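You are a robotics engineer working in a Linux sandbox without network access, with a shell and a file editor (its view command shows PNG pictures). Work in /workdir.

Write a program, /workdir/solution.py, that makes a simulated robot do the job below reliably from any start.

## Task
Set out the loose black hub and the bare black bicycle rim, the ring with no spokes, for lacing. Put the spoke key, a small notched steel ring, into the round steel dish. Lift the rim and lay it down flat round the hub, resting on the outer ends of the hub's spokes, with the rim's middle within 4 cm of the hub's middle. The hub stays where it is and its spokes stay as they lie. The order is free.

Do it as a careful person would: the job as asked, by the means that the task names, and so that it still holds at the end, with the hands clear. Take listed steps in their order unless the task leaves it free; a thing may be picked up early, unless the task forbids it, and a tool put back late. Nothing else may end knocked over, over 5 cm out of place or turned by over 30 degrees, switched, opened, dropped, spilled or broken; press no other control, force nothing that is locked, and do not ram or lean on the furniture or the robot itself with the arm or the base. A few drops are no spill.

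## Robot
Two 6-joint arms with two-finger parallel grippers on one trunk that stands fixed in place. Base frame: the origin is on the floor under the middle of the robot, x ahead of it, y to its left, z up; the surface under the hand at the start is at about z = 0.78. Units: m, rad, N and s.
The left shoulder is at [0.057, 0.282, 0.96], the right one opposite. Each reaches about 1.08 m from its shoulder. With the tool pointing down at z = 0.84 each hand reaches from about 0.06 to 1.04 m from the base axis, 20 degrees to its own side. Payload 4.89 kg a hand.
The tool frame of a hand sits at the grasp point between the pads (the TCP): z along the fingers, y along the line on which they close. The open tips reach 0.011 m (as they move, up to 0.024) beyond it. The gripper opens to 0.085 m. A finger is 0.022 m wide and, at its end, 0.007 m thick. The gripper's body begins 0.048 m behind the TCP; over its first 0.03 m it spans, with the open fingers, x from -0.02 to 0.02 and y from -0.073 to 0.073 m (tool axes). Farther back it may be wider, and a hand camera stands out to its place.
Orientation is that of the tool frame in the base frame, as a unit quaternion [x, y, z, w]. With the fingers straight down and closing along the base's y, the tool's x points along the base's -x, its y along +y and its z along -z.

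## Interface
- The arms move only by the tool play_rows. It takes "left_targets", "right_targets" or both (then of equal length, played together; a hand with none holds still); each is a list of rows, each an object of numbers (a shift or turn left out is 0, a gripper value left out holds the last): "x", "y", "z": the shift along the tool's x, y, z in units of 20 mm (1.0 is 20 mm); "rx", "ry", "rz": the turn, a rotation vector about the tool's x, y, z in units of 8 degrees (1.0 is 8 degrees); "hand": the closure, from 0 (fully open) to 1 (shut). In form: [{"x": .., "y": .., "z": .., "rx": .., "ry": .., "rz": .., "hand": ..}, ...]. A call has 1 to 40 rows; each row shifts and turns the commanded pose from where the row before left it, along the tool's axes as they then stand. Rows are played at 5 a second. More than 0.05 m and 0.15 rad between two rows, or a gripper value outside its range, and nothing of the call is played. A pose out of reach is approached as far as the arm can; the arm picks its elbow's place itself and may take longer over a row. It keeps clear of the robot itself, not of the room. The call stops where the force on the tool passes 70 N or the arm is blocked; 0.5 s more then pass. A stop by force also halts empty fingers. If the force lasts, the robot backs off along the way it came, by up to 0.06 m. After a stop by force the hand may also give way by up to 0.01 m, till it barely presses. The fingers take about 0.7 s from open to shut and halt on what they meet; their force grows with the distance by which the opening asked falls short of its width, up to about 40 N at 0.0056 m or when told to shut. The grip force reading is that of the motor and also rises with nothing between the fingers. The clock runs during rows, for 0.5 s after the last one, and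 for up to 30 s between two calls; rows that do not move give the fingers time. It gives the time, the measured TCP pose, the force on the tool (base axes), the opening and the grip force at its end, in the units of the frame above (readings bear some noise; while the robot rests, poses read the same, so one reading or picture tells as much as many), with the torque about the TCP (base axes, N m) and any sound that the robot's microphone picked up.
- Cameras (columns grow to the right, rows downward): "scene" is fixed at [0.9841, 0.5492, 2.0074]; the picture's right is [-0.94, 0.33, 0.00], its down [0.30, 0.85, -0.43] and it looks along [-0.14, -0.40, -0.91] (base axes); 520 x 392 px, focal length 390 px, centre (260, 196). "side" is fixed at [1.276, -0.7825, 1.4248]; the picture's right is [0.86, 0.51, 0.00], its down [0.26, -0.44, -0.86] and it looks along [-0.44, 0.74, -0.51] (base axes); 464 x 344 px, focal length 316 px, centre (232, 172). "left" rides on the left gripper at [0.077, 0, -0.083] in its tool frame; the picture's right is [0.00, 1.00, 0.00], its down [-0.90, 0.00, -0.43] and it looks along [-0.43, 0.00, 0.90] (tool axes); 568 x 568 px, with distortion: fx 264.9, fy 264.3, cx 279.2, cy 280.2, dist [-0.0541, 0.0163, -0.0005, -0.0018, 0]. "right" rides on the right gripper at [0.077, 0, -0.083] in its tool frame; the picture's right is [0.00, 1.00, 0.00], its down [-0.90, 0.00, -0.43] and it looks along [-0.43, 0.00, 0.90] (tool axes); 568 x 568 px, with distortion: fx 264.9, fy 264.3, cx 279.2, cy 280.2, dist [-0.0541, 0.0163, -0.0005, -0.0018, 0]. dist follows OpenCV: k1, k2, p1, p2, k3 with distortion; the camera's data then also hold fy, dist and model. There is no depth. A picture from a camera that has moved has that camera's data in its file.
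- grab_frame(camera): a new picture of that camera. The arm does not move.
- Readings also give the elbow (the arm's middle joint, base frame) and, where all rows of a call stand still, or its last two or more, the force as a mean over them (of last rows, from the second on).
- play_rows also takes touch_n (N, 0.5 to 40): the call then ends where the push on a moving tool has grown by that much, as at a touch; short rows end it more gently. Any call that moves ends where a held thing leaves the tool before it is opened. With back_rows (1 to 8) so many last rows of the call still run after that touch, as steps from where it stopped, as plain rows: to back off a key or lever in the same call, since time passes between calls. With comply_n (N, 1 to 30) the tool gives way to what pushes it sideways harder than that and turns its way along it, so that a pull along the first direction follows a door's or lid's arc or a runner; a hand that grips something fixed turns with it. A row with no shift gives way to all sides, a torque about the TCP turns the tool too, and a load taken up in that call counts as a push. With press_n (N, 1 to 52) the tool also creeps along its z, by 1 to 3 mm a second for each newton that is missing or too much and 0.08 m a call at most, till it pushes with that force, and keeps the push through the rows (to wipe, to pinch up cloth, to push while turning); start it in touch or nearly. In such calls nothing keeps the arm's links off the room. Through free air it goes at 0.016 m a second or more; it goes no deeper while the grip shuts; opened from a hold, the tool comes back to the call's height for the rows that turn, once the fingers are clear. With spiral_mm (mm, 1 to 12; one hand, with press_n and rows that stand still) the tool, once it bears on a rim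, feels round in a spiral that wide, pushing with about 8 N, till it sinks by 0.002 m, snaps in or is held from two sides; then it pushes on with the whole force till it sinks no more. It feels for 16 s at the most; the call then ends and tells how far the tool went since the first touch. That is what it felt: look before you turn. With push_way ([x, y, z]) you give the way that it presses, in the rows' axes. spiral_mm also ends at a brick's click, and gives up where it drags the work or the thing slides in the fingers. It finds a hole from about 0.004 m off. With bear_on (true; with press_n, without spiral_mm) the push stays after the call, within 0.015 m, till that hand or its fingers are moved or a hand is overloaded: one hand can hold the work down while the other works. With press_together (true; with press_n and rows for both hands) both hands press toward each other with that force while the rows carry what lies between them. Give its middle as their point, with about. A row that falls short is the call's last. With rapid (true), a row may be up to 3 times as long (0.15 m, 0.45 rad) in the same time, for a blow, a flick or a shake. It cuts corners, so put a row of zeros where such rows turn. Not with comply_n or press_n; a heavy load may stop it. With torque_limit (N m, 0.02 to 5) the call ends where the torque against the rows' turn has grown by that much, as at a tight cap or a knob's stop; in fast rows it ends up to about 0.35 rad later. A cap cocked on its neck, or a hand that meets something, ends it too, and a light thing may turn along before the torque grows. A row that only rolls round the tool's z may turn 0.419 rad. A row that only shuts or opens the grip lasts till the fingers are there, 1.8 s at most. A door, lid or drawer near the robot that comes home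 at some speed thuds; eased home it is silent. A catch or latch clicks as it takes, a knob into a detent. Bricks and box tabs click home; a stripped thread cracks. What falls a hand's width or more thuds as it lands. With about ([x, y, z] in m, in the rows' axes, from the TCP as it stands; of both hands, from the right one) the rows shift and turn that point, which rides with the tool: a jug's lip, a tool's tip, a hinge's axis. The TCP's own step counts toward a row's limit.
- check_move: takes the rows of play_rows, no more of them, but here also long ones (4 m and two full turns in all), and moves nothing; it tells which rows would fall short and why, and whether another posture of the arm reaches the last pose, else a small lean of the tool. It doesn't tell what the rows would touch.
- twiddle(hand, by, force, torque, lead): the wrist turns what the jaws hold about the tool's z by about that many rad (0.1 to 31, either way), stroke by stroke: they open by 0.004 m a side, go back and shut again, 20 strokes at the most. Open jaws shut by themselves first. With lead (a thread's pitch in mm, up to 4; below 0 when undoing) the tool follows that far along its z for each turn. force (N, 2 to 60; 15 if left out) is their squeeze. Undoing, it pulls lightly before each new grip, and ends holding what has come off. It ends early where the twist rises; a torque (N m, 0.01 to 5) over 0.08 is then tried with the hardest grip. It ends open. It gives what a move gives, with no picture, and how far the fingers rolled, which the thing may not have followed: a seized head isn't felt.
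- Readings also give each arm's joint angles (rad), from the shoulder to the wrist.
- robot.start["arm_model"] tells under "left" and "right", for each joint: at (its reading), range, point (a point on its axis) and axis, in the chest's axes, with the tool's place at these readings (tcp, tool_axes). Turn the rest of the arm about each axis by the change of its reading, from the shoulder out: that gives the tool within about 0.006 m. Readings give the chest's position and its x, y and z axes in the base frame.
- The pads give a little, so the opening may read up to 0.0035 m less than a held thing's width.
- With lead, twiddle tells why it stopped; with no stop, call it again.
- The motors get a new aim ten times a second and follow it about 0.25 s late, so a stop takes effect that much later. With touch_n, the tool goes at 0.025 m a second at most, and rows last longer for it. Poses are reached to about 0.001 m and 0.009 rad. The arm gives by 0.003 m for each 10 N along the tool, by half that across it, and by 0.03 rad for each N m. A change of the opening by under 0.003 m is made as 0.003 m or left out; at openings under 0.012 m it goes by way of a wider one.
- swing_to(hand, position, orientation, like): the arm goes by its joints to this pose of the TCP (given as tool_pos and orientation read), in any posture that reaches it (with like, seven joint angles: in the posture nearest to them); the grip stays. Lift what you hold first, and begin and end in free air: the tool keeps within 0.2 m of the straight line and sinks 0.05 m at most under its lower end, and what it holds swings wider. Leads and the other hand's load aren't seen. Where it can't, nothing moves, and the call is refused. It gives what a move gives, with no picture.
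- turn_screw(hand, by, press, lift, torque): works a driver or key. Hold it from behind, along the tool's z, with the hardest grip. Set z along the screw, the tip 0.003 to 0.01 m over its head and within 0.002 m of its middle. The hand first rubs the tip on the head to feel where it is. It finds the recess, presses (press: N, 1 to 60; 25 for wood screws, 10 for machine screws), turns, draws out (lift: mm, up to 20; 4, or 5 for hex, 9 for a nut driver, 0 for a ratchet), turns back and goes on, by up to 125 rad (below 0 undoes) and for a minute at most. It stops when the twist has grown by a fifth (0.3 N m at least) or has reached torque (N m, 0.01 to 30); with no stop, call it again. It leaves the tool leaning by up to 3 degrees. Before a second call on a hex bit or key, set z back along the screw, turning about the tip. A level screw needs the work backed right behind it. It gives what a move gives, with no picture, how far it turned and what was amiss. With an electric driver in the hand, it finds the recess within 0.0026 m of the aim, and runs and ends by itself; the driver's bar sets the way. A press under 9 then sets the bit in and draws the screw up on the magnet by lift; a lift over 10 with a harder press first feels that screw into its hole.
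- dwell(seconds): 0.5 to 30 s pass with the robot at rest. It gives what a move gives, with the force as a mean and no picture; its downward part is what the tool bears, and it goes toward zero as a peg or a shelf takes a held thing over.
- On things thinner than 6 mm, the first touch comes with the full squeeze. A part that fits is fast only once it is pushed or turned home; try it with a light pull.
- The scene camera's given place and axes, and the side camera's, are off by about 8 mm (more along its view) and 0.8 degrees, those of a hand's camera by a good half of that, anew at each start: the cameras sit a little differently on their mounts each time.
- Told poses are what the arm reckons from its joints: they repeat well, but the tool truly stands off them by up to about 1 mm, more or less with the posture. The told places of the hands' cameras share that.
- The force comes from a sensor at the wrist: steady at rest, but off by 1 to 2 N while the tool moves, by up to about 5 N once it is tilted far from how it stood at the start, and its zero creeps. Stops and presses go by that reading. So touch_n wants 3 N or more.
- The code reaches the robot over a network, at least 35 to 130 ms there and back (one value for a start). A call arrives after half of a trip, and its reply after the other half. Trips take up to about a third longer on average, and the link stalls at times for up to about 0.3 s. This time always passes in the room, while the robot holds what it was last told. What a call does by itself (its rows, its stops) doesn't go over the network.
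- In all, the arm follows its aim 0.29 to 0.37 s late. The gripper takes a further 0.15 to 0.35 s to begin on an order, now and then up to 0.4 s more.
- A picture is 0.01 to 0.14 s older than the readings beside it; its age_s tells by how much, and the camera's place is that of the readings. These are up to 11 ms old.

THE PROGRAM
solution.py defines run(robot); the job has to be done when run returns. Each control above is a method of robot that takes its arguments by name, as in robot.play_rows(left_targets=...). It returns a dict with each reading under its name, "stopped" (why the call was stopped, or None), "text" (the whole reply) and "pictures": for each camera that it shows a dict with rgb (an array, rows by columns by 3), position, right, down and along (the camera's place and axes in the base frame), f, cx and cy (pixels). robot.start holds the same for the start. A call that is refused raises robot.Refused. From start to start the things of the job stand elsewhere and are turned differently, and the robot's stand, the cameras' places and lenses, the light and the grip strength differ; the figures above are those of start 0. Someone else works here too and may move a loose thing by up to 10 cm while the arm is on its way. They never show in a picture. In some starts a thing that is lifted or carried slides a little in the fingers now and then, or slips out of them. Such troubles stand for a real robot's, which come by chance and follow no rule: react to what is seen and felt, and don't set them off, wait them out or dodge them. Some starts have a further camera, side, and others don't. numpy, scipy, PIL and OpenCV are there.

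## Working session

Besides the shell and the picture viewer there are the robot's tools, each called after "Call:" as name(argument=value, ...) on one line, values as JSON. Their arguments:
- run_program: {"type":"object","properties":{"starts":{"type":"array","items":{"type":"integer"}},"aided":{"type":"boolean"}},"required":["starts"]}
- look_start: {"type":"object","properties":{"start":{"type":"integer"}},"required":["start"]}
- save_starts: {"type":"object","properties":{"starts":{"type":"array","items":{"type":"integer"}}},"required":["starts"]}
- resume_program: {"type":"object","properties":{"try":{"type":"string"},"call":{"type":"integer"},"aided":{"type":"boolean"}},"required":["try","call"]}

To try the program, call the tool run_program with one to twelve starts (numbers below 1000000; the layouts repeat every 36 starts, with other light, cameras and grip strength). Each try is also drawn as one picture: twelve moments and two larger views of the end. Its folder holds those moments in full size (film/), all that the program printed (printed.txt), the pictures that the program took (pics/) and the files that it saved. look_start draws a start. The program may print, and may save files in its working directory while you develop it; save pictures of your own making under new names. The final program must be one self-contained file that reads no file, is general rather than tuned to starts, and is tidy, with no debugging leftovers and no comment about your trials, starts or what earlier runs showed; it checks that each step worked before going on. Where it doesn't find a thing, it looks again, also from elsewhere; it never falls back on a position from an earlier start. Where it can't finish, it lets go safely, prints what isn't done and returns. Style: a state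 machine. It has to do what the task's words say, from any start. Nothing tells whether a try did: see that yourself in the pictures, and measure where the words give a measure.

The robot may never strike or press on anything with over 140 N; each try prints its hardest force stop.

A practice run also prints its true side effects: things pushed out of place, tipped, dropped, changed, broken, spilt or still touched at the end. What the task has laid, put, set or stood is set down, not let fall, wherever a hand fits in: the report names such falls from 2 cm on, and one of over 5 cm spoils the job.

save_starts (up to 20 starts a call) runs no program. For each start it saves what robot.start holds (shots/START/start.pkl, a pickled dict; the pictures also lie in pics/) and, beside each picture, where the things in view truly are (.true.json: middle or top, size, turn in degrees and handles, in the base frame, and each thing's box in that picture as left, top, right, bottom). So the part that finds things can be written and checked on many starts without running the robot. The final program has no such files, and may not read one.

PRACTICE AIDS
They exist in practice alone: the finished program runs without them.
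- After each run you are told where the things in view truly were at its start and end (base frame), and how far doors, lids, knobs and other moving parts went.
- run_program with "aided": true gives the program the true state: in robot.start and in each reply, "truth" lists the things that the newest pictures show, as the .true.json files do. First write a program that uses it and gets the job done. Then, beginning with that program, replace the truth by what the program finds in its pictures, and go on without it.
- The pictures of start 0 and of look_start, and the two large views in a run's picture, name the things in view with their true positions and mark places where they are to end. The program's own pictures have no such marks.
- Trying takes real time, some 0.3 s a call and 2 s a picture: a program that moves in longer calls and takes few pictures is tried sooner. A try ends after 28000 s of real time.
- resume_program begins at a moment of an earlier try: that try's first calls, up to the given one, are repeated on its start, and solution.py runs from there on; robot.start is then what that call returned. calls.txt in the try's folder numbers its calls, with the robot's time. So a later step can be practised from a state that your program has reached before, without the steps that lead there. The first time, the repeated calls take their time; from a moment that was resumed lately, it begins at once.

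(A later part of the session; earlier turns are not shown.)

View /workdir/runs/010_start12/film.png

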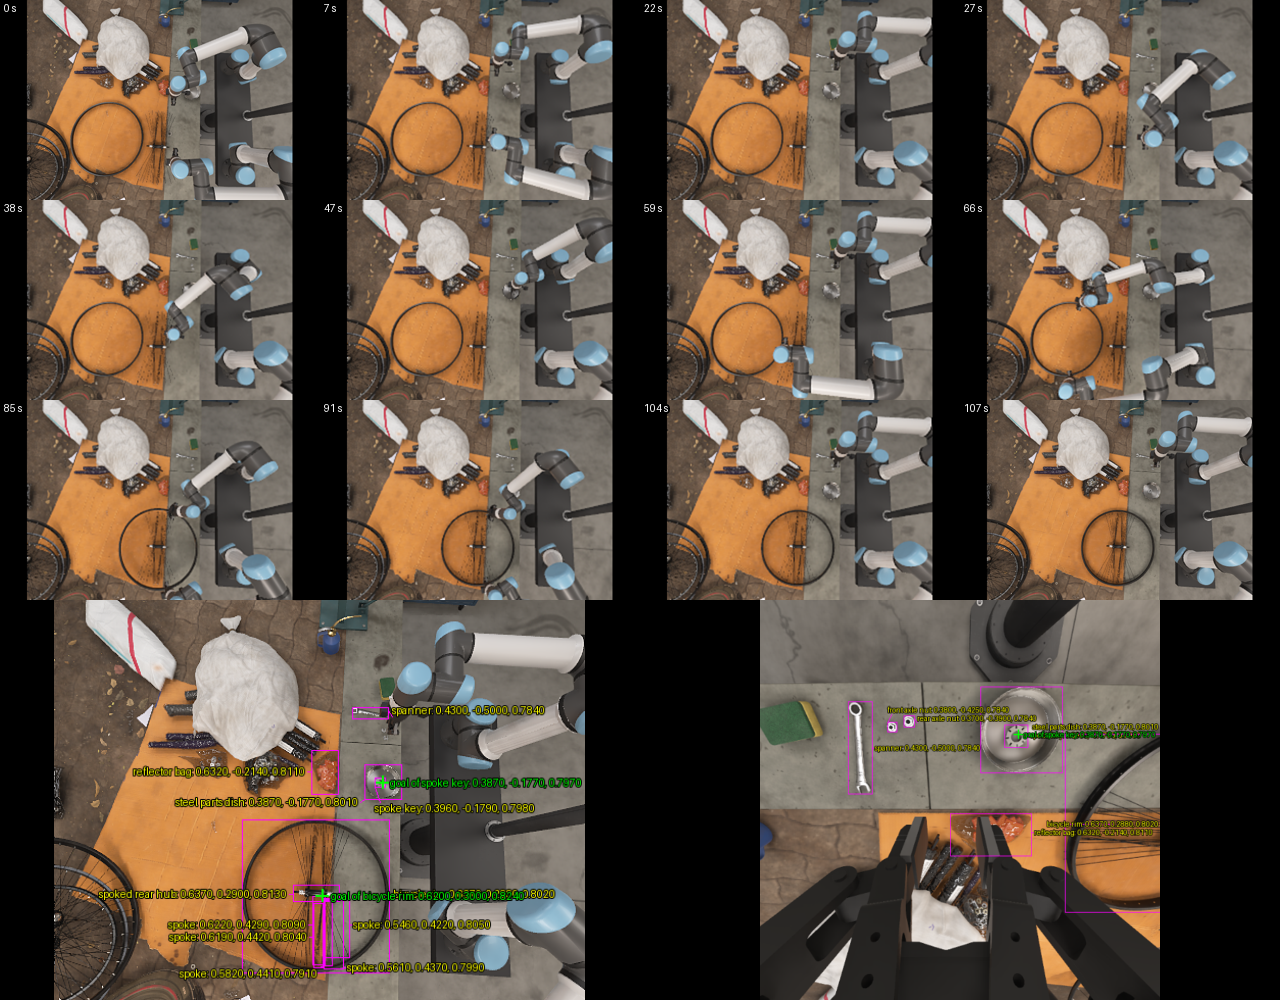

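Call:
run_program(starts=[2,5,7,13,20,34], aided=true)

```text
start 2: the program ran to its end; ended at 275 s after 158 calls; force stops 0; side effects: none; picture: runs/011_start2/film.png
truly, at the start (base frame, m): spoke key middle [0.432, 0.125, 0.784], turned -32.0 degrees; steel parts dish middle [0.428, -0.28, 0.801], turned -98.0 degrees; bicycle rim middle [1.046, 0.196, 0.799], turned -87.0 degrees; spoked rear hub middle [0.637, 0.24, 0.812], turned -90.0 degrees; reflector bag middle [0.632, -0.264, 0.811], turned -90.0 degrees; spoke middle [0.559, 0.117, 0.808], turned to -102.4 degrees (shut -132.0, open 132.0); green parts bag middle [0.837, -0.23, 0.811], turned -90.0 degrees; spoke middle [0.546, 0.372, 0.805], turned to 61.4 degrees (shut -132.0, open 132.0); spoke middle [0.569, 0.099, 0.805], turned to -60.9 degrees (shut -132.0, open 132.0); bolt bag middle [0.875, -0.272, 0.835], turned -90.0 degrees; spoke middle [0.622, 0.101, 0.809], turned to -80.5 degrees (shut -132.0, open 132.0); spoke middle [0.561, 0.387, 0.798], turned to 17.8 degrees (shut -132.0, open 132.0); spoke middle [0.579, 0.087, 0.798], turned to -17.8 degrees (shut -132.0, open 132.0); spoke middle [0.622, 0.379, 0.809], turned to 80.2 degrees (shut -132.0, open 132.0); wrapped seat post middle [0.833, -0.311, 0.796], turned -90.0 degrees; spoke middle [0.618, 0.088, 0.804], turned to -38.4 degrees (shut -132.0, open 132.0)
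truly, at the end (base frame, m): spoke key middle [0.427, -0.279, 0.798], turned -45.0 degrees; steel parts dish middle [0.428, -0.28, 0.801], turned -98.0 degrees; bicycle rim middle [0.637, 0.239, 0.802], turned -90.0 degrees; spoked rear hub middle [0.637, 0.24, 0.813], turned -90.0 degrees; rear axle nut middle [0.37, -0.44, 0.784], turned -90.0 degrees; reflector bag middle [0.632, -0.264, 0.811], turned -90.0 degrees; front axle nut middle [0.38, -0.475, 0.784], turned -90.0 degrees; spanner middle [0.43, -0.55, 0.784], turned -8.0 degrees; spoke middle [0.561, 0.388, 0.798], turned to 17.2 degrees (shut -132.0, open 132.0); spoke middle [0.546, 0.373, 0.805], turned to 60.9 degrees (shut -132.0, open 132.0); spoke middle [0.581, 0.391, 0.791], turned to -26.5 degrees (shut -132.0, open 132.0); spoke middle [0.619, 0.392, 0.804], turned to 37.5 degrees (shut -132.0, open 132.0); spoke middle [0.616, 0.396, 0.797], turned to -5.8 degrees (shut -132.0, open 132.0); spoke middle [0.622, 0.38, 0.809], turned to 79.7 degrees (shut -132.0, open 132.0); spoke middle [0.601, 0.382, 0.788], turned to -69.5 degrees (shut -132.0, open 132.0); spoke middle [0.614, 0.388, 0.79], turned to -48.7 degrees (shut -132.0, open 132.0)
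truly, parts that move: spoke turns from -132 (shut) to 132 (open) degrees: -102.4 at the start, -102.4 to -102.4 on the way, -102.4 at the end; spoke turns from -132 (shut) to 132 (open) degrees: 61.4 at the start, 61.4 to 61.4 on the way, 61.4 at the end; spoke turns from -132 (shut) to 132 (open) degrees: -60.9 at the start, -60.9 to -60.9 on the way, -60.9 at the end; spoke turns from -132 (shut) to 132 (open) degrees: -80.5 at the start, -80.5 to -80.4 on the way, -80.4 at the end; spoke turns from -132 (shut) to 132 (open) degrees: 17.8 at the start, 17.6 to 17.8 on the way, 17.6 at the end; spoke turns from -132 (shut) to 132 (open) degrees: -17.8 at the start, -17.8 to -17.8 on the way, -17.8 at the end; spoke turns from -132 (shut) to 132 (open) degrees: 80.2 at the start, 80.2 to 80.4 on the way, 80.4 at the end; spoke turns from -132 (shut) to 132 (open) degrees: -38.4 at the start, -38.4 to -38.4 on the way, -38.4 at the end
Done: the key is in the dish and the rim lies 2 mm off the middle of the hub.

start 5: the program ran to its end; ended at 126 s after 76 calls; force stops 0; side effects: none; picture: runs/011_start5/film.png
truly, at the start (base frame, m): spoke key middle [0.407, 0.118, 0.784], turned 162.0 degrees; steel parts dish middle [0.384, -0.154, 0.801], turned -43.0 degrees; bicycle rim middle [0.996, 0.246, 0.799], turned -87.0 degrees; spoked rear hub middle [0.587, 0.29, 0.812], turned -90.0 degrees; spoke middle [0.572, 0.429, 0.809], turned to 80.2 degrees (shut -132.0, open 132.0); reflector bag middle [0.583, -0.214, 0.811], turned -90.0 degrees; spoke middle [0.603, 0.433, 0.808], turned to 69.9 degrees (shut -132.0, open 132.0); spoke middle [0.569, 0.442, 0.804], turned to 38.1 degrees (shut -132.0, open 132.0); spoke middle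 [0.496, 0.422, 0.805], turned to 61.4 degrees (shut -132.0, open 132.0); spoke middle [0.607, 0.444, 0.802], turned to 27.3 degrees (shut -132.0, open 132.0); spoke middle [0.511, 0.438, 0.798], turned to 17.8 degrees (shut -132.0, open 132.0); spoke middle [0.566, 0.446, 0.796], turned to -5.2 degrees (shut -132.0, open 132.0); spoke middle [0.564, 0.438, 0.79], turned to -48.1 degrees (shut -132.0, open 132.0); spoke middle [0.531, 0.441, 0.791], turned to -25.9 degrees (shut -132.0, open 132.0); spoke middle [0.61, 0.445, 0.794], turned to -16.0 degrees (shut -132.0, open 132.0); spoke middle [0.561, 0.424, 0.787], turned to -89.2 degrees (shut -132.0, open 132.0)
truly, at the end (base frame, m): spoke key middle [0.387, -0.153, 0.798], turned 162.0 degrees; steel parts dish middle [0.384, -0.154, 0.801], turned -43.0 degrees; bicycle rim middle [0.587, 0.29, 0.802], turned -87.0 degrees; spoked rear hub middle [0.587, 0.29, 0.813], turned -90.0 degrees; rear axle nut middle [0.32, -0.39, 0.784], turned -90.0 degrees; reflector bag middle [0.583, -0.214, 0.811], turned -90.0 degrees; front axle nut middle [0.33, -0.425, 0.784], turned -90.0 degrees; spanner middle [0.38, -0.5, 0.784], turned -8.0 degrees; spoke middle [0.511, 0.438, 0.799], turned to 17.9 degrees (shut -132.0, open 132.0); spoke middle [0.496, 0.422, 0.805], turned to 61.5 degrees (shut -132.0, open 132.0); spoke middle [0.531, 0.441, 0.791], turned to -25.8 degrees (shut -132.0, open 132.0); spoke middle [0.569, 0.442, 0.804], turned to 38.2 degrees (shut -132.0, open 132.0); spoke middle [0.566, 0.446, 0.797], turned to -5.1 degrees (shut -132.0, open 132.0); spoke middle [0.572, 0.429, 0.809], turned to 80.4 degrees (shut -132.0, open 132.0); spoke middle [0.564, 0.438, 0.79], turned to -48.0 degrees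 (shut -132.0, open 132.0); spoke middle [0.551, 0.432, 0.788], turned to -68.8 degrees (shut -132.0, open 132.0)
truly, parts that move: spoke turns from -132 (shut) to 132 (open) degrees: 80.2 at the start, 80.2 to 80.2 on the way, 80.2 at the end; spoke turns from -132 (shut) to 132 (open) degrees: 69.9 at the start, 69.9 to 69.9 on the way, 69.9 at the end; spoke turns from -132 (shut) to 132 (open) degrees: 38.1 at the start, 38.1 to 38.1 on the way, 38.1 at the end; spoke turns from -132 (shut) to 132 (open) degrees: 61.4 at the start, 61.4 to 61.4 on the way, 61.4 at the end; spoke turns from -132 (shut) to 132 (open) degrees: 27.3 at the start, 27.3 to 27.3 on the way, 27.3 at the end; spoke turns from -132 (shut) to 132 (open) degrees: 17.8 at the start, 17.8 to 17.9 on the way, 17.9 at the end; spoke turns from -132 (shut) to 132 (open) degrees: -5.2 at the start, -5.2 to -5.2 on the way, -5.2 at the end; spoke turns from -132 (shut) to 132 (open) degrees: -48.1 at the start, -48.1 to -48 on the way, -48 at the end
Done: the key is in the dish and the rim lies 1 mm off the middle of the hub.

start 7: the program ran to its end; ended at 193 s after 113 calls; force stops 0; side effects: none; picture: runs/011_start7/film.png
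truly, at the start (base frame, m): spoke key middle [0.439, 0.137, 0.784], turned 62.0 degrees; steel parts dish middle [0.323, -0.084, 0.801], turned -66.0 degrees; bicycle rim middle [0.996, 0.246, 0.799], turned -87.0 degrees; spoked rear hub middle [0.587, 0.29, 0.812], turned -90.0 degrees; spoke middle [0.496, 0.422, 0.805], turned to 61.4 degrees (shut -132.0, open 132.0); spoke middle [0.511, 0.438, 0.798], turned to 17.8 degrees (shut -132.0, open 132.0); spoke middle [0.572, 0.429, 0.809], turned to 80.2 degrees (shut -132.0, open 132.0); spoke middle [0.532, 0.441, 0.791], turned to -25.9 degrees (shut -132.0, open 132.0); spoke middle [0.569, 0.442, 0.804], turned to 38.1 degrees (shut -132.0, open 132.0); spoke middle [0.566, 0.445, 0.796], turned to -5.2 degrees (shut -132.0, open 132.0); spoke middle [0.551, 0.431, 0.788], turned to -68.9 degrees (shut -132.0, open 132.0); spoke middle [0.564, 0.438, 0.79], turned to -48.1 degrees (shut -132.0, open 132.0); spoke middle [0.561, 0.424, 0.787], turned to -89.2 degrees (shut -132.0, open 132.0); spoke middle [0.603, 0.433, 0.808], turned to 69.9 degrees (shut -132.0, open 132.0); spoke middle [0.607, 0.444, 0.802], turned to 27.3 degrees (shut -132.0, open 132.0); spoke middle [0.61, 0.445, 0.794], turned to -16.0 degrees (shut -132.0, open 132.0)
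truly, at the end (base frame, m): spoke key middle [0.324, -0.084, 0.798], turned 55.0 degrees; steel parts dish middle [0.323, -0.084, 0.801], turned -66.0 degrees; bicycle rim middle [0.589, 0.288, 0.802], turned -85.0 degrees; spoked rear hub middle [0.587, 0.29, 0.813], turned -90.0 degrees; reflector bag middle [0.582, -0.214, 0.811], turned -90.0 degrees; rear axle nut middle [0.32, -0.39, 0.784], turned -90.0 degrees; front axle nut middle [0.33, -0.425, 0.784], turned -90.0 degrees; spanner middle [0.38, -0.5, 0.784], turned -8.0 degrees; spoke middle [0.511, 0.438, 0.799], turned to 17.8 degrees (shut -132.0, open 132.0); spoke middle [0.496, 0.422, 0.805], turned to 61.5 degrees (shut -132.0, open 132.0); spoke middle [0.532, 0.441, 0.791], turned to -25.9 degrees (shut -132.0, open 132.0); spoke middle [0.569, 0.442, 0.804], turned to 38.1 degrees (shut -132.0, open 132.0); spoke middle [0.566, 0.445, 0.797], turned to -5.2 degrees (shut -132.0, open 132.0); spoke middle [0.572, 0.429, 0.809], turned to 80.3 degrees (shut -132.0, open 132.0); spoke middle [0.564, 0.438, 0.79], turned to -48.1 degrees (shut -132.0, open 132.0); spoke middle [0.551, 0.432, 0.788], turned to -68.9 degrees (shut -132.0, open 132.0)
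truly, parts that move: spoke turns from -132 (shut) to 132 (open) degrees: 61.4 at the start, 61.4 to 61.4 on the way, 61.4 at the end; spoke turns from -132 (shut) to 132 (open) degrees: 17.8 at the start, 17.8 to 17.8 on the way, 17.8 at the end; spoke turns from -132 (shut) to 132 (open) degrees: 80.2 at the start, 80.2 to 80.2 on the way, 80.2 at the end; spoke turns from -132 (shut) to 132 (open) degrees: -25.9 at the start, -25.9 to -25.9 on the way, -25.9 at the end; spoke turns from -132 (shut) to 132 (open) degrees: 38.1 at the start, 38.1 to 38.1 on the way, 38.1 at the end; spoke turns from -132 (shut) to 132 (open) degrees: -5.2 at the start, -5.2 to -5.2 on the way, -5.2 at the end; spoke turns from -132 (shut) to 132 (open) degrees: -68.9 at the start, -68.9 to -68.9 on the way, -68.9 at the end; spoke turns from -132 (shut) to 132 (open) degrees: -48.1 at the start, -48.1 to -48.1 on the way, -48.1 at the end
Done: the key is in the dish and the rim lies 4 mm off the middle of the hub.

start 13: the program ran to its end; ended at 111 s after 65 calls; force stops 0; side effects: none; picture: runs/011_start13/film.png
truly, at the start (base frame, m): spoke key middle [0.376, 0.138, 0.784], turned 34.0 degrees; steel parts dish middle [0.422, -0.195, 0.801], turned -123.0 degrees; bicycle rim middle [1.096, 0.296, 0.799], turned -87.0 degrees; spoked rear hub middle [0.687, 0.34, 0.812], turned -90.0 degrees; spoke middle [0.596, 0.472, 0.805], turned to 61.4 degrees (shut -132.0, open 132.0); spoke middle [0.611, 0.488, 0.798], turned to 17.8 degrees (shut -132.0, open 132.0); spoke middle [0.672, 0.479, 0.809], turned to 80.2 degrees (shut -132.0, open 132.0); spoke middle [0.631, 0.491, 0.791], turned to -25.9 degrees (shut -132.0, open 132.0);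 spoke middle [0.669, 0.492, 0.804], turned to 38.1 degrees (shut -132.0, open 132.0); spoke middle [0.651, 0.482, 0.788], turned to -68.9 degrees (shut -132.0, open 132.0); spoke middle [0.666, 0.496, 0.796], turned to -5.2 degrees (shut -132.0, open 132.0); spoke middle [0.661, 0.474, 0.787], turned to -89.2 degrees (shut -132.0, open 132.0); spoke middle [0.664, 0.488, 0.79], turned to -48.1 degrees (shut -132.0, open 132.0); spoke middle [0.703, 0.483, 0.808], turned to 69.9 degrees (shut -132.0, open 132.0); spoke middle [0.707, 0.494, 0.802], turned to 27.3 degrees (shut -132.0, open 132.0); spoke middle [0.71, 0.495, 0.794], turned to -16.0 degrees (shut -132.0, open 132.0)
truly, at the end (base frame, m): spoke key middle [0.423, -0.195, 0.798], turned 34.0 degrees; steel parts dish middle [0.422, -0.195, 0.801], turned -123.0 degrees; bicycle rim middle [0.686, 0.34, 0.802], turned -87.0 degrees; spoked rear hub middle [0.687, 0.34, 0.813], turned -90.0 degrees; rear axle nut middle [0.42, -0.34, 0.784], turned -90.0 degrees; front axle nut middle [0.43, -0.375, 0.784], turned -90.0 degrees; spanner middle [0.48, -0.45, 0.784], turned -8.0 degrees; spoke middle [0.596, 0.472, 0.805], turned to 61.7 degrees (shut -132.0, open 132.0); spoke middle [0.611, 0.488, 0.799], turned to 18.0 degrees (shut -132.0, open 132.0); spoke middle [0.631, 0.491, 0.791], turned to -25.6 degrees (shut -132.0, open 132.0); sponge middle [0.42, -0.57, 0.796]; reflector bag middle [0.683, -0.164, 0.811], turned -90.0 degrees; spoke middle [0.669, 0.492, 0.804], turned to 38.3 degrees (shut -132.0, open 132.0); spoke middle [0.666, 0.495, 0.797], turned to -4.9 degrees (shut -132.0, open 132.0); spoke middle [0.672, 0.479, 0.809], turned to 80.5 degrees (shut -132.0, open 132.0); spoke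 middle [0.651, 0.482, 0.788], turned to -68.7 degrees (shut -132.0, open 132.0)
truly, parts that move: spoke turns from -132 (shut) to 132 (open) degrees: 61.4 at the start, 61.4 to 61.4 on the way, 61.4 at the end; spoke turns from -132 (shut) to 132 (open) degrees: 17.8 at the start, 17.8 to 18 on the way, 18 at the end; spoke turns from -132 (shut) to 132 (open) degrees: 80.2 at the start, 80.2 to 80.2 on the way, 80.2 at the end; spoke turns from -132 (shut) to 132 (open) degrees: -25.9 at the start, -25.9 to -25.6 on the way, -25.6 at the end; spoke turns from -132 (shut) to 132 (open) degrees: 38.1 at the start, 38.1 to 38.1 on the way, 38.1 at the end; spoke turns from -132 (shut) to 132 (open) degrees: -68.9 at the start, -68.9 to -68.7 on the way, -68.7 at the end; spoke turns from -132 (shut) to 132 (open) degrees: -5.2 at the start, -5.2 to -5.2 on the way, -5.2 at the end; spoke turns from -132 (shut) to 132 (open) degrees: -89.2 at the start, -89.2 to -89.2 on the way, -89.2 at the end
Done: the key is in the dish and the rim lies 2 mm off the middle of the hub.

start 20: the program ran to its end; ended at 101 s after 63 calls; force stops 0; side effects: none; picture: runs/011_start20/film.png
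truly, at the start (base frame, m): spoke key middle [0.475, -0.118, 0.784], turned -38.0 degrees; steel parts dish middle [0.357, -0.152, 0.801], turned -89.0 degrees; bicycle rim middle [1.046, 0.196, 0.799], turned -87.0 degrees; spoked rear hub middle [0.637, 0.24, 0.812], turned -90.0 degrees; spoke middle [0.622, 0.379, 0.809], turned to 80.2 degrees (shut -132.0, open 132.0); spoke middle [0.653, 0.383, 0.808], turned to 69.9 degrees (shut -132.0, open 132.0); spoke middle [0.731, 0.361, 0.809], turned to 91.8 degrees (shut -132.0, open 132.0); spoke middle [0.619, 0.392, 0.804], turned to 38.1 degrees (shut -132.0, open 132.0); spoke middle [0.657, 0.394, 0.802], turned to 27.3 degrees (shut -132.0, open 132.0); spoke middle [0.714, 0.382, 0.806], turned to 49.3 degrees (shut -132.0, open 132.0); spoke middle [0.546, 0.372, 0.805], turned to 61.4 degrees (shut -132.0, open 132.0); spoke middle [0.616, 0.396, 0.796], turned to -5.2 degrees (shut -132.0, open 132.0); spoke middle [0.611, 0.374, 0.787], turned to -89.2 degrees (shut -132.0, open 132.0); spoke middle [0.653, 0.105, 0.809], turned to -90.7 degrees (shut -132.0, open 132.0); spoke middle [0.66, 0.395, 0.794], turned to -16.0 degrees (shut -132.0, open 132.0); spoke middle [0.675, 0.378, 0.787], turned to -79.1 degrees (shut -132.0, open 132.0)
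truly, at the end (base frame, m): spoke key middle [0.357, -0.152, 0.798], turned -38.0 degrees; steel parts dish middle [0.357, -0.152, 0.801], turned -89.0 degrees; bicycle rim middle [0.637, 0.239, 0.802], turned -87.0 degrees; spoked rear hub middle [0.637, 0.24, 0.813], turned -90.0 degrees; rear axle nut middle [0.37, -0.44, 0.784], turned -90.0 degrees; reflector bag middle [0.633, -0.264, 0.811], turned -90.0 degrees; front axle nut middle [0.38, -0.475, 0.784], turned -90.0 degrees; spanner middle [0.43, -0.55, 0.784], turned -8.0 degrees; spoke middle [0.561, 0.387, 0.799], turned to 18.1 degrees (shut -132.0, open 132.0); spoke middle [0.546, 0.372, 0.805], turned to 61.8 degrees (shut -132.0, open 132.0); spoke middle [0.581, 0.391, 0.791], turned to -25.6 degrees (shut -132.0, open 132.0); spoke middle [0.619, 0.392, 0.804], turned to 38.4 degrees (shut -132.0, open 132.0); spoke middle [0.616, 0.395, 0.797], turned to -4.9 degrees (shut -132.0, open 132.0); spoke middle [0.622, 0.379, 0.809], turned to 80.6 degrees (shut -132.0, open 132.0); spoke middle [0.601, 0.382, 0.788], turned to -68.6 degrees (shut -132.0, open 132.0); spoke middle [0.614, 0.388, 0.79], turned to -47.8 degrees (shut -132.0, open 132.0)
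truly, parts that move: spoke turns from -132 (shut) to 132 (open) degrees: 80.2 at the start, 80.2 to 80.2 on the way, 80.2 at the end; spoke turns from -132 (shut) to 132 (open) degrees: 69.9 at the start, 69.9 to 69.9 on the way, 69.9 at the end; spoke turns from -132 (shut) to 132 (open) degrees: 91.8 at the start, 91.8 to 91.8 on the way, 91.8 at the end; spoke turns from -132 (shut) to 132 (open) degrees: 38.1 at the start, 38.1 to 38.1 on the way, 38.1 at the end; spoke turns from -132 (shut) to 132 (open) degrees: 27.3 at the start, 27.3 to 27.3 on the way, 27.3 at the end; spoke turns from -132 (shut) to 132 (open) degrees: 49.3 at the start, 49.3 to 49.3 on the way, 49.3 at the end; spoke turns from -132 (shut) to 132 (open) degrees: 61.4 at the start, 61.4 to 61.4 on the way, 61.4 at the end; spoke turns from -132 (shut) to 132 (open) degrees: -5.2 at the start, -5.2 to -5.2 on the way, -5.2 at the end
Done: the key is in the dish and the rim lies 2 mm off the middle of the hub.

start 34: the program ran to its end; ended at 101 s after 63 calls; force stops 0; side effects: spoke was changed; spoke was changed; picture: runs/011_start34/film.png
truly, at the start (base frame, m): spoke key middle [0.526, 0.031, 0.784], turned 94.0 degrees; steel parts dish middle [0.389, -0.191, 0.801], turned -42.0 degrees; bicycle rim middle [1.046, 0.246, 0.799], turned -87.0 degrees; spoked rear hub middle [0.637, 0.29, 0.812], turned -90.0 degrees; reflector bag middle [0.632, -0.214, 0.811], turned -90.0 degrees; spoke middle [0.622, 0.429, 0.809], turned to 80.3 degrees (shut -132.0, open 132.0); spoke middle [0.546, 0.422, 0.805], turned to 61.5 degrees (shut -132.0, open 132.0); spoke middle [0.653, 0.433, 0.808], turned to 69.9 degrees (shut -132.0, open 132.0);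 spoke middle [0.619, 0.442, 0.804], turned to 38.1 degrees (shut -132.0, open 132.0); spoke middle [0.561, 0.437, 0.798], turned to 17.8 degrees (shut -132.0, open 132.0); spoke middle [0.657, 0.444, 0.802], turned to 27.4 degrees (shut -132.0, open 132.0); spoke middle [0.616, 0.445, 0.796], turned to -5.2 degrees (shut -132.0, open 132.0); spoke middle [0.611, 0.424, 0.787], turned to -89.2 degrees (shut -132.0, open 132.0); spoke middle [0.601, 0.431, 0.788], turned to -68.9 degrees (shut -132.0, open 132.0); spoke middle [0.582, 0.441, 0.791], turned to -25.8 degrees (shut -132.0, open 132.0); spoke middle [0.614, 0.438, 0.79], turned to -48.0 degrees (shut -132.0, open 132.0)
truly, at the end (base frame, m): spoke key middle [0.394, -0.187, 0.798], turned 94.0 degrees; steel parts dish middle [0.389, -0.191, 0.801], turned -42.0 degrees; bicycle rim middle [0.637, 0.292, 0.802], turned -87.0 degrees; spoked rear hub middle [0.637, 0.296, 0.813], turned -92.0 degrees; rear axle nut middle [0.37, -0.39, 0.784], turned -90.0 degrees; front axle nut middle [0.38, -0.425, 0.784], turned -90.0 degrees; reflector bag middle [0.632, -0.214, 0.811], turned -90.0 degrees; spanner middle [0.43, -0.5, 0.784], turned -8.0 degrees; spoke middle [0.545, 0.432, 0.804], turned to 49.6 degrees (shut -132.0, open 132.0); spoke middle [0.56, 0.444, 0.796], turned to 5.6 degrees (shut -132.0, open 132.0); spoke middle [0.581, 0.445, 0.789], turned to -37.9 degrees (shut -132.0, open 132.0); spoke middle [0.62, 0.45, 0.802], turned to 25.9 degrees (shut -132.0, open 132.0); spoke middle [0.622, 0.44, 0.808], turned to 68.5 degrees (shut -132.0, open 132.0); spoke middle [0.617, 0.451, 0.795], turned to -17.4 degrees (shut -132.0, open 132.0); spoke middle [0.601, 0.434, 0.788], turned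 to -80.4 degrees (shut -132.0, open 132.0); spoke middle [0.614, 0.441, 0.789], turned to -59.9 degrees (shut -132.0, open 132.0)
truly, parts that move: spoke turns from -132 (shut) to 132 (open) degrees: 80.3 at the start, 80.3 to 80.3 on the way, 80.3 at the end; spoke turns from -132 (shut) to 132 (open) degrees: 61.5 at the start, 61.5 to 61.5 on the way, 61.5 at the end; spoke turns from -132 (shut) to 132 (open) degrees: 69.9 at the start, 69.9 to 69.9 on the way, 69.9 at the end; spoke turns from -132 (shut) to 132 (open) degrees: 38.1 at the start, 38.1 to 38.1 on the way, 38.1 at the end; spoke turns from -132 (shut) to 132 (open) degrees: 17.8 at the start, 17.8 to 17.8 on the way, 17.8 at the end; spoke turns from -132 (shut) to 132 (open) degrees: 27.4 at the start, 27.4 to 27.4 on the way, 27.4 at the end; spoke turns from -132 (shut) to 132 (open) degrees: -5.2 at the start, -5.2 to -5.2 on the way, -5.2 at the end; spoke turns from -132 (shut) to 132 (open) degrees: -89.2 at the start, -89.2 to -89.2 on the way, -89.2 at the end
Done: the key is in the dish and the rim lies 3 mm off the middle of the hub.
```

```bash
cd /workdir; cat runs/011_start34/log.txt | cut -c1-230 | head -60
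```

```text
calibrate_cameras 0.0
     calibrate #7 (array([-0.466,  0.15 ,  0.148]), array([ 1.165, -1.989, -6.326]))
     calibrate #7 (array([-0.53 ,  0.204, -0.214]), array([ 0.155,  1.991, -0.147]))
seek_hub 9.7
     find_hub #8 [0.637 0.289] 0.65
seek_dish 17.4
     find_dish #9 [ 0.389 -0.191] 0.62
seek_key 22.8
     find_key #10 [0.525 0.03 ] 0.88
     find_key #11 [0.527 0.031] 0.81
take_key 26.2
     find_key #12 [0.526 0.031] 0.81
     plan_key_grip #12 [0.522 0.027 0.789] yaw 40 slide [-0.015 -0.026  0.   ]
     find_key #13 [0.526 0.031] 0.87
    play 35.5 stopped in row 12 (right hand): the force on the tool changed  ('r', [0.522, 0.0279, 0.8], [-0.1, -0.1, 0.7], 0.0566, 0.1)
carry_key 38.4
      TRUE spoke key [0.526 0.031 0.785] -> [ 0.393 -0.189  0.841] tilt 0
    play 42.1  ('r', [0.3887, -0.1919, 0.8595], [0.2, 0.0, -0.3], 0.0417, 20.2)
lay_key 42.1
     find_dish #14 [ 0.39 -0.19] 0.53
      TRUE spoke key [ 0.393 -0.189  0.841] -> [ 0.394 -0.187  0.81 ] tilt 0
release_key 43.7
      TRUE spoke key [ 0.394 -0.187  0.81 ] -> [ 0.394 -0.187  0.799] tilt 0
    play 45.4 stopped in row 6 (right hand): the force on the tool changed b ('r', [0.3902, -0.1903, 0.817], [0.3, -0.3, 0.4], 0.0417, 21.0)
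seek_key 48.0
     find_key #15 [ 0.394 -0.187] 0.68
     find_dish #15 [ 0.388 -0.192] 0.65
seek_rim 49.6
     find_hub #16 [0.636 0.292] 0.66
     find_rim #17 [1.043 0.245] 0.77
     fitted 1 [1.047 0.245 0.801] [-0.3  0. ] q 1.00
judge_rim 56.8
take_rim 56.8
     fitted 3 [1.046 0.245 0.801] [-0.3  0. ] q 0.63
carry_rim 69.2
      TRUE bicycle rim [1.046 0.246 0.799] -> [1.016 0.245 0.877] tilt 16
    play 71.9  ('l', [0.9455, 0.5154, 0.9111], [-0.8, 2.9, -3.4], 0.0129, 20.8) ('r', [0.9548, -0.027, 0.9118], [2.0, -1.6, -4.0], 0.0144, 20.6)
      TRUE bicycle rim [1.016 0.245 0.877] -> [0.632 0.291 0.879] tilt 16
    play 79.5  ('l', [0.5622, 0.5618, 0.9123], [-0.7, -1.0, -3.4], 0.0129, 20.3) ('r', [0.5704, 0.0195, 0.9163], [2.4, 1.8, -3.3], 0.0144, 20.6)
      TRUE bicycle rim [0.632 0.291 0.879] -> [0.636 0.292 0.819] tilt 4
    play 81.6  ('l', [0.5618, 0.5621, 0.8372], [0.0, 0.4, -1.9], 0.0133, 20.4) ('r', [0.5694, 0.0192, 0.8412], [0.7, -0.5, -2.4], 0.014, 20.8)
release_rim 81.6
      TRUE bicycle rim [0.636 0.292 0.819] -> [0.637 0.292 0.803] tilt 1
    play 84.2 stopped in row 10 (left hand): the force on the tool changed b ('l', [0.5623, 0.5621, 0.8171], [1.1, 0.9, -0.7], 0.0137, 20.8) ('r', [0.5697, 0.0195, 0.8185], [0.7, 0.0, -2.0], 0.0144, 20.9)
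seek_rim 87.8
     find_hub #20 [0.636 0.295] 0.64
     find_rim #21 [0.636 0.292] 0.82
     fitted 1 [0.637 0.292 0.803] [-0.3 -0.6] q 1.00
judge_rim 95.0
seek_key 95.0
     find_key #22 [ 0.395 -0.187] 0.65
     find_dish #22 [ 0.388 -0.191] 0.64
finish 99.2
END 101.0 True True {'spoke key': array([ 0.394, -0.187,  0.798]), 'steel parts dish': array([ 0.389, -0.191,  0.801]), 'bicycle rim': array([0.637, 0.292, 0.802]), 'spoked rear hub': array([0.637, 0.296, 0.813])}
```

```bash
cd /workdir && for s in 2 5 7; do echo "== $s"; grep -v -E "^ +(find_hub|find_rim|find_dish|calibrate)" runs/011_start$s/log.txt | cut -c1-210; done
```

```text
== 2
calibrate_cameras 0.0
seek_hub 9.5
seek_dish 16.7
seek_key 23.7
     find_key #11 [0.431 0.126] 0.89
     find_key #12 [0.432 0.124] 0.88
take_key 28.8
     find_key #13 [0.432 0.125] 0.88
     plan_key_grip #13 [0.432 0.125 0.789] yaw 0 slide [0. 0. 0.]
      TRUE spoke key [0.432 0.125 0.784] -> [0.491 0.137 0.784] tilt 0
     find_key #14 [0.445 0.135] 0.12
release_key 35.5
seek_key 37.7
     find_key #15 [0.491 0.136] 0.87
     find_key #16 [0.491 0.136] 0.90
take_key 41.1
     find_key #17 [0.491 0.136] 0.83
     plan_key_grip #17 [0.491 0.136 0.789] yaw 0 slide [0. 0. 0.]
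     find_key #18 [0.491 0.137] 0.89
    play 49.7 stopped in row 11 (right hand): the force on the tool changed  ('r', [0.4916, 0.1368, 0.7997], [-0.1, -0.4, 1.4], 0.0564, 0.1)
carry_key 52.6
      TRUE spoke key [0.491 0.137 0.785] -> [0.487 0.108 0.785] tilt 0
    play 54.6 stopped in row 8 (right hand): the held thing left the tool; t ('r', [0.4794, 0.0593, 0.8519], [-0.1, 0.0, -0.1], 0.0185, 1.6)
release_key 54.6
seek_key 57.5
     find_key #19 [0.487 0.107] 0.91
take_key 59.0
     find_key #20 [0.487 0.108] 0.89
     plan_key_grip #20 [0.487 0.108 0.789] yaw 0 slide [0. 0. 0.]
     find_key #21 [0.487 0.109] 0.91
    play 68.4 stopped in row 12 (right hand): the force on the tool changed  ('r', [0.4878, 0.1098, 0.8], [0.1, -0.2, 1.4], 0.0564, 0.0)
carry_key 71.3
      TRUE spoke key [0.487 0.11  0.785] -> [ 0.426 -0.282  0.841] tilt 0
    play 76.3  ('r', [0.4263, -0.2823, 0.8592], [0.3, 0.1, -0.1], 0.0401, 22.9)
lay_key 76.3
      TRUE spoke key [ 0.426 -0.282  0.841] -> [ 0.427 -0.279  0.809] tilt 0
release_key 77.9
      TRUE spoke key [ 0.427 -0.279  0.809] -> [ 0.427 -0.279  0.798] tilt 0
    play 79.6 stopped in row 6 (right hand): the force on the tool changed b ('r', [0.428, -0.2788, 0.8166], [-0.2, 0.5, 0.5], 0.0401, 22.4)
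seek_key 82.1
     find_key #23 [ 0.427 -0.28 ] 0.66
seek_rim 83.9
     fitted 1 [1.047 0.195 0.802] [-0.4 -0. ] q 0.99
judge_rim 91.5
take_rim 91.5
     fitted 3 [1.047 0.195 0.802] [-0.5  0.1] q 0.61
carry_rim 103.3
      TRUE bicycle rim [1.046 0.195 0.799] -> [1.017 0.195 0.877] tilt 16
    play 105.9  ('l', [0.947, 0.4652, 0.9105], [-0.2, 2.9, -3.8], 0.0132, 23.3) ('r', [0.9679, -0.0803, 0.9101], [1.1, -1.7, -2.9], 0.0137, 23.2)
      TRUE bicycle rim [1.017 0.195 0.877] -> [0.91  0.201 0.847] tilt 10
    play 108.7 stopped in row 11 (left hand): the held thing left the tool; t ('l', [0.8274, 0.478, 0.9119], [0.5, 0.2, 0.1], 0.0, 16.7) ('r', [0.8482, -0.0664, 0.9123], [1.3, 0.5, -3.0], 0.0127, 22.6)
release_rim 108.7
      TRUE bicycle rim [0.91  0.201 0.847] -> [0.911 0.207 0.82 ] tilt 4
    play 116.6 stopped in row 28 (right hand): the force on the tool changed  ('r', [0.8475, -0.0667, 0.8386], [1.7, 1.1, 2.5], 0.0137, 22.1)
    play 118.1 stopped in row 5 (right hand): the force on the tool changed b ('r', [0.8476, -0.0669, 0.8351], [1.4, 0.0, 3.6], 0.0137, 22.8)
    play 119.3 stopped in row 3 (right hand): the force on the tool changed b ('r', [0.8476, -0.0669, 0.8346], [0.7, 0.7, 2.9], 0.0139, 22.6)
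    play 120.5 stopped in row 3 (right hand): the force on the tool changed b ('r', [0.8477, -0.0668, 0.8348], [1.2, 1.1, 2.7], 0.0137, 22.6)
seek_rim 124.3
     fitted 1 [0.909 0.206 0.821] [0.3 3.9] q 0.99
judge_rim 131.8
take_rim 131.8
     fitted 3 [0.91  0.206 0.821] [0.1 4.1] q 0.82
carry_rim 143.3
      TRUE bicycle rim [0.911 0.206 0.82 ] -> [0.883 0.202 0.845] tilt 9
    play 146.2 stopped in row 8 (left hand): the held thing left the tool; th ('l', [0.8129, 0.476, 0.913], [0.8, -0.2, 0.9], 0.0, 18.5) ('r', [0.8362, -0.0685, 0.906], [-0.7, -0.7, -2.7], 0.0125, 22.8)
release_rim 146.2
      TRUE bicycle rim [0.883 0.202 0.845] -> [0.886 0.208 0.828] tilt 6
    play 153.8 stopped in row 27 (right hand): the force on the tool changed  ('r', [0.8374, -0.0683, 0.8383], [2.1, 0.5, 2.4], 0.0137, 22.6)
seek_rim 157.3
     fitted 1 [0.886 0.207 0.828] [-0.4  5.7] q 1.00
judge_rim 169.0
take_rim 169.0
     fitted 3 [0.885 0.208 0.828] [-0.6  5.3] q 0.91
carry_rim 181.2
      TRUE bicycle rim [0.886 0.209 0.827] -> [0.857 0.209 0.882] tilt 13
    play 183.4  ('l', [0.7866, 0.4796, 0.9132], [0.6, -1.1, -3.6], 0.0137, 23.3) ('r', [0.811, -0.0672, 0.9086], [0.0, 0.6, -3.5], 0.0132, 22.6)
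      TRUE bicycle rim [0.857 0.209 0.882] -> [0.774 0.215 0.846] tilt 9
    play 185.9 stopped in row 9 (left hand): the held thing left the tool; th ('l', [0.6907, 0.4928, 0.9144], [1.0, 0.3, 0.6], 0.0, 15.8) ('r', [0.7145, -0.0536, 0.9089], [-0.2, -1.0, -3.3], 0.0125, 22.8)
release_rim 185.9
      TRUE bicycle rim [0.774 0.215 0.845] -> [0.774 0.22  0.81 ] tilt 2
    play 194.4 stopped in row 31 (right hand): the force on the tool changed  ('r', [0.7152, -0.0534, 0.8239], [0.2, -0.2, 1.2], 0.0137, 22.6)
seek_rim 198.2
     fitted 1 [0.774 0.219 0.811] [0.8 2.2] q 1.00
judge_rim 206.6
take_rim 206.6
     fitted 3 [0.774 0.22  0.811] [0.3 2. ] q 0.70
carry_rim 217.9
      TRUE bicycle rim [0.773 0.219 0.81 ] -> [0.764 0.223 0.836] tilt 7
    play 219.7 stopped in row 7 (right hand): the held thing left the tool; t ('l', [0.6908, 0.4897, 0.888], [1.2, -0.6, -4.1], 0.0137, 22.1) ('r', [0.7137, -0.0571, 0.8881], [-0.5, -0.2, -0.3], 0.0, 18.6)
release_rim 219.7
      TRUE bicycle rim [0.764 0.223 0.836] -> [0.765 0.22  0.809] tilt 2
    play 226.1 stopped in row 21 (left hand): the force on the tool changed b ('l', [0.6904, 0.4902, 0.8336], [0.6, -0.3, -0.6], 0.0137, 22.9)
seek_rim 229.6
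     fitted 1 [0.766 0.218 0.81 ] [0.9 2. ] q 1.00
judge_rim 236.8
take_rim 236.8
     fitted 3 [0.765 0.219 0.809] [0.4 1.4] q 0.85
carry_rim 247.9
      TRUE bicycle rim [0.765 0.219 0.809] -> [0.736 0.219 0.883] tilt 12
    play 250.5  ('l', [0.6671, 0.4907, 0.9139], [0.0, 0.6, -3.5], 0.0137, 22.3) ('r', [0.6923, -0.0571, 0.9137], [0.4, -1.4, -3.8], 0.0125, 22.7)
      TRUE bicycle rim [0.736 0.219 0.883] -> [0.633 0.238 0.881] tilt 13
    play 253.1  ('l', [0.5643, 0.5092, 0.9134], [0.3, 0.6, -4.0], 0.0137, 23.1) ('r', [0.5897, -0.0384, 0.9133], [0.9, -2.1, -3.7], 0.0127, 22.5)
      TRUE bicycle rim [0.633 0.238 0.881] -> [0.636 0.238 0.817] tilt 4
    play 255.2  ('l', [0.5644, 0.5094, 0.839], [-0.1, -0.3, -1.6], 0.0137, 22.5) ('r', [0.5902, -0.0384, 0.8391], [0.1, -0.3, -1.9], 0.0127, 22.6)
release_rim 255.2
      TRUE bicycle rim [0.636 0.238 0.817] -> [0.637 0.238 0.807] tilt 2
    play 257.0 stopped in row 7 (right hand): the force on the tool changed b ('l', [0.5648, 0.5097, 0.8264], [1.2, 0.7, -4.1], 0.0137, 22.3) ('r', [0.5911, -0.0382, 0.8284], [0.7, -2.1, -1.7], 0.0127, 22.7)
      TRUE bicycle rim [0.637 0.238 0.807] -> [0.637 0.239 0.802] tilt 1
seek_rim 260.6
     fitted 1 [0.637 0.237 0.803] [-0.5 -0.6] q 1.00
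judge_rim 269.3
seek_key 269.3
     find_key #48 [ 0.428 -0.279] 0.66
finish 273.4
END 275.3 True True {'spoke key': array([ 0.427, -0.279,  0.798]), 'steel parts dish': array([ 0.428, -0.28 ,  0.801]), 'bicycle rim': array([0.637, 0.239, 0.802]), 'spoked rear hub': array([0.637, 0.24 , 0.813
== 5
calibrate_cameras 0.0
seek_hub 10.1
seek_dish 17.8
seek_key 23.4
     find_key #10 [0.407 0.116] 0.88
     find_key #11 [0.407 0.118] 0.93
take_key 27.2
     find_key #12 [0.407 0.118] 0.92
     plan_key_grip #12 [0.407 0.118 0.789] yaw 0 slide [0. 0. 0.]
     find_key #13 [0.406 0.119] 0.90
    play 36.4 stopped in row 12 (right hand): the force on the tool changed  ('r', [0.4062, 0.1191, 0.8], [0.4, 0.0, 0.0], 0.0564, 0.6)
carry_key 39.7
      TRUE spoke key [0.407 0.119 0.785] -> [0.408 0.108 0.784] tilt 0
    play 41.7 stopped in row 7 (right hand): the held thing left the tool; t ('r', [0.4009, 0.0558, 0.8379], [0.4, 0.4, 0.1], 0.0064, 2.0)
release_key 41.7
seek_key 44.9
     find_key #14 [0.408 0.108] 0.89
take_key 46.5
     find_key #15 [0.409 0.108] 0.90
     plan_key_grip #15 [0.409 0.108 0.789] yaw 0 slide [0. 0. 0.]
     find_key #16 [0.408 0.108] 0.92
    play 55.8 stopped in row 11 (right hand): the force on the tool changed  ('r', [0.4072, 0.1084, 0.7998], [-0.2, 0.4, 1.0], 0.056, 0.1)
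carry_key 59.1
      TRUE spoke key [0.408 0.108 0.785] -> [ 0.384 -0.154  0.841] tilt 0
    play 63.2  ('r', [0.3824, -0.1537, 0.8599], [0.1, 0.7, -1.2], 0.042, 40.1)
lay_key 63.2
      TRUE spoke key [ 0.384 -0.154  0.841] -> [ 0.386 -0.153  0.81 ] tilt 0
release_key 64.9
      TRUE spoke key [ 0.386 -0.153  0.81 ] -> [ 0.387 -0.153  0.799] tilt 0
    play 66.7 stopped in row 6 (right hand): the force on the tool changed b ('r', [0.3857, -0.1527, 0.8173], [0.3, 0.7, 0.2], 0.042, 40.6)
seek_key 69.4
     find_key #18 [ 0.387 -0.153] 0.74
seek_rim 71.1
     fitted 1 [0.993 0.245 0.799] [-0.2 -0.2] q 1.00
judge_rim 80.5
take_rim 80.5
     fitted 3 [0.994 0.245 0.8  ] [-0.3  0.3] q 0.68
carry_rim 92.5
      TRUE bicycle rim [0.996 0.246 0.799] -> [0.97  0.246 0.896] tilt 1
    play 95.2  ('l', [0.8959, 0.5146, 0.9065], [1.1, -3.6, -4.1], 0.014, 41.0) ('r', [0.916, -0.0298, 0.9097], [1.1, 4.1, -3.8], 0.014, 40.7)
      TRUE bicycle rim [0.97  0.246 0.896] -> [0.587 0.29  0.897] tilt 2
    play 102.9  ('l', [0.5144, 0.5598, 0.9074], [0.6, -6.9, -4.4], 0.0136, 40.6) ('r', [0.5339, 0.0142, 0.9134], [1.7, 7.0, -3.7], 0.014, 40.5)
      TRUE bicycle rim [0.587 0.29  0.897] -> [0.586 0.29  0.822] tilt 2
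    play 105.1  ('l', [0.5138, 0.5601, 0.833], [0.6, -6.1, -3.8], 0.0136, 40.9) ('r', [0.5333, 0.0147, 0.8378], [1.1, 6.4, -3.1], 0.014, 40.8)
release_rim 105.1
      TRUE bicycle rim [0.586 0.29  0.822] -> [0.587 0.29  0.802] tilt 1
    play 107.8 stopped in row 10 (left hand): the force on the tool changed b ('l', [0.5144, 0.5599, 0.8112], [0.8, -2.3, 1.8], 0.0136, 41.1) ('r', [0.5332, 0.0144, 0.8144], [2.0, 5.0, -3.0], 0.014, 40.8)
seek_rim 112.0
     fitted 1 [0.586 0.29  0.803] [-0.4 -0.6] q 1.00
judge_rim 119.6
seek_key 119.6
     find_key #25 [ 0.386 -0.153] 0.72
finish 124.1
END 126.2 True True {'spoke key': array([ 0.387, -0.153,  0.798]), 'steel parts dish': array([ 0.384, -0.154,  0.801]), 'bicycle rim': array([0.587, 0.29 , 0.802]), 'spoked rear hub': array([0.587, 0.29 , 0.813
== 7
calibrate_cameras 0.0
seek_hub 9.5
seek_dish 16.9
seek_key 23.9
     find_key #11 [0.439 0.135] 0.91
     find_key #12 [0.44  0.136] 0.88
take_key 27.9
     find_key #13 [0.44  0.136] 0.89
     plan_key_grip #13 [0.44  0.136 0.789] yaw 0 slide [0. 0. 0.]
      TRUE spoke key [0.439 0.137 0.784] -> [0.358 0.17  0.784] tilt 0
     find_key #14 [0.43  0.114] 0.14
release_key 33.7
seek_key 36.0
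     find_key #15 [0.359 0.169] 0.94
     find_key #16 [0.359 0.169] 0.91
take_key 39.4
     find_key #17 [0.359 0.169] 0.93
     plan_key_grip #17 [0.359 0.169 0.789] yaw 0 slide [0. 0. 0.]
     find_key #18 [0.359 0.17 ] 0.94
    play 48.2 stopped in row 12 (right hand): the force on the tool changed  ('r', [0.359, 0.17, 0.8003], [0.2, 0.2, 0.6], 0.0564, 0.1)
carry_key 51.4
      TRUE spoke key [0.358 0.17  0.785] -> [ 0.322 -0.085  0.842] tilt 0
    play 55.2  ('r', [0.3227, -0.0847, 0.8608], [0.4, 0.5, -0.8], 0.0416, 22.4)
lay_key 55.2
      TRUE spoke key [ 0.322 -0.085  0.842] -> [ 0.324 -0.084  0.81 ] tilt 0
release_key 56.8
      TRUE spoke key [ 0.324 -0.084  0.81 ] -> [ 0.324 -0.084  0.799] tilt 0
    play 58.6 stopped in row 6 (right hand): the force on the tool changed b ('r', [0.3249, -0.0844, 0.8171], [0.3, 0.2, 0.4], 0.0416, 22.7)
seek_key 61.1
     find_key #20 [ 0.325 -0.085] 0.78
seek_rim 62.8
     fitted 1 [0.994 0.244 0.799] [-0.3 -0.2] q 0.99
judge_rim 71.1
take_rim 71.1
     fitted 3 [0.994 0.244 0.8  ] [-0.4  0. ] q 0.79
carry_rim 83.8
      TRUE bicycle rim [0.996 0.245 0.799] -> [0.987 0.251 0.837] tilt 8
    play 86.0 stopped in row 8 (right hand): the held thing left the tool; t ('l', [0.9076, 0.5155, 0.8873], [-1.1, 1.1, -4.9], 0.0135, 22.8) ('r', [0.9283, -0.0312, 0.8893], [0.5, 2.6, -1.4], 0.0, 18.4)
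release_rim 86.0
      TRUE bicycle rim [0.987 0.251 0.837] -> [0.988 0.249 0.799] tilt 0
    play 93.6 stopped in row 27 (left hand): the force on the tool changed b ('l', [0.9067, 0.5172, 0.8132], [-0.5, 0.0, -2.1], 0.0135, 22.6)
seek_rim 97.0
     fitted 1 [0.986 0.247 0.8  ] [-0.2 -0.1] q 1.00
judge_rim 105.7
take_rim 105.7
     fitted 3 [0.986 0.248 0.801] [-0.4  0.3] q 0.88
carry_rim 117.7
      TRUE bicycle rim [0.988 0.249 0.799] -> [0.962 0.254 0.845] tilt 9
    play 120.6 stopped in row 10 (right hand): the held thing left the tool;  ('l', [0.889, 0.5184, 0.9087], [-0.8, 0.8, -3.8], 0.0124, 22.4) ('r', [0.9086, -0.027, 0.913], [0.3, 2.4, -1.7], 0.0, 18.4)
release_rim 120.6
      TRUE bicycle rim [0.963 0.254 0.845] -> [0.965 0.249 0.799] tilt 0
    play 129.4 stopped in row 33 (left hand): the force on the tool changed b ('l', [0.8902, 0.5184, 0.8174], [-1.1, 0.6, -1.8], 0.0132, 22.8)
    play 130.6 stopped in row 3 (left hand): the force on the tool changed by ('l', [0.8902, 0.5184, 0.8174], [-0.5, 0.6, -2.5], 0.0132, 22.4)
    play 131.7 stopped in row 3 (left hand): the force on the tool changed by ('l', [0.8903, 0.5184, 0.8174], [-0.6, 0.4, -2.4], 0.0132, 22.4)
    play 132.8 stopped in row 3 (left hand): the force on the tool changed by ('l', [0.8906, 0.5184, 0.8174], [-1.1, 0.7, -1.8], 0.0132, 22.3)
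seek_rim 136.2
     fitted 1 [0.963 0.247 0.8  ] [-0.2 -0.1] q 1.00
judge_rim 144.8
take_rim 144.8
     fitted 3 [0.964 0.247 0.801] [-0.4  0.1] q 0.86
carry_rim 156.5
      TRUE bicycle rim [0.965 0.248 0.799] -> [0.938 0.248 0.889] tilt 6
    play 159.2  ('l', [0.8661, 0.5179, 0.9089], [-0.7, -1.3, -3.0], 0.0124, 22.9) ('r', [0.8872, -0.0287, 0.9101], [1.2, 2.3, -5.7], 0.014, 22.5)
      TRUE bicycle rim [0.938 0.248 0.889] -> [0.584 0.287 0.875] tilt 16
    play 165.9  ('l', [0.5143, 0.5575, 0.9078], [-1.0, 2.8, -3.4], 0.0127, 23.0) ('r', [0.5358, 0.0115, 0.9108], [1.6, -1.2, -5.1], 0.014, 22.6)
      TRUE bicycle rim [0.584 0.287 0.875] -> [0.588 0.287 0.814] tilt 3
    play 167.9  ('l', [0.515, 0.5574, 0.8342], [-0.4, 1.8, -1.2], 0.0127, 22.9) ('r', [0.5363, 0.0115, 0.836], [0.9, -0.6, -3.3], 0.014, 22.6)
release_rim 167.9
      TRUE bicycle rim [0.588 0.287 0.814] -> [0.589 0.288 0.805] tilt 1
    play 169.9 stopped in row 7 (left hand): the force on the tool changed by ('l', [0.5144, 0.5577, 0.822], [0.0, 1.1, -2.0], 0.0127, 22.9) ('r', [0.536, 0.0118, 0.8225], [0.9, 0.8, -4.6], 0.014, 22.5)
    play 171.0 stopped in row 3 (left hand): the force on the tool changed by ('l', [0.5152, 0.5575, 0.8227], [-0.4, 1.1, -1.8], 0.0127, 23.1)
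    play 172.5 stopped in row 4 (right hand): the force on the tool changed b ('r', [0.5369, 0.0113, 0.8179], [0.7, 0.7, -2.4], 0.014, 22.6)
    play 173.7 stopped in row 3 (left hand): the force on the tool changed by ('l', [0.515, 0.5576, 0.8215], [-0.6, 0.5, -1.9], 0.0127, 23.0)
    play 174.8 stopped in row 3 (left hand): the force on the tool changed by ('l', [0.515, 0.5576, 0.8216], [-0.7, 0.3, -1.9], 0.0127, 22.6)
seek_rim 178.1
     fitted 1 [0.589 0.287 0.803] [-0.4 -0.5] q 1.00
judge_rim 186.3
seek_key 186.3
     find_key #35 [ 0.324 -0.085] 0.76
finish 191.0
END 193.3 True True {'spoke key': array([ 0.324, -0.084,  0.798]), 'steel parts dish': array([ 0.323, -0.084,  0.801]), 'bicycle rim': array([0.589, 0.288, 0.802]), 'spoked rear hub': array([0.587, 0.29 , 0.813
```

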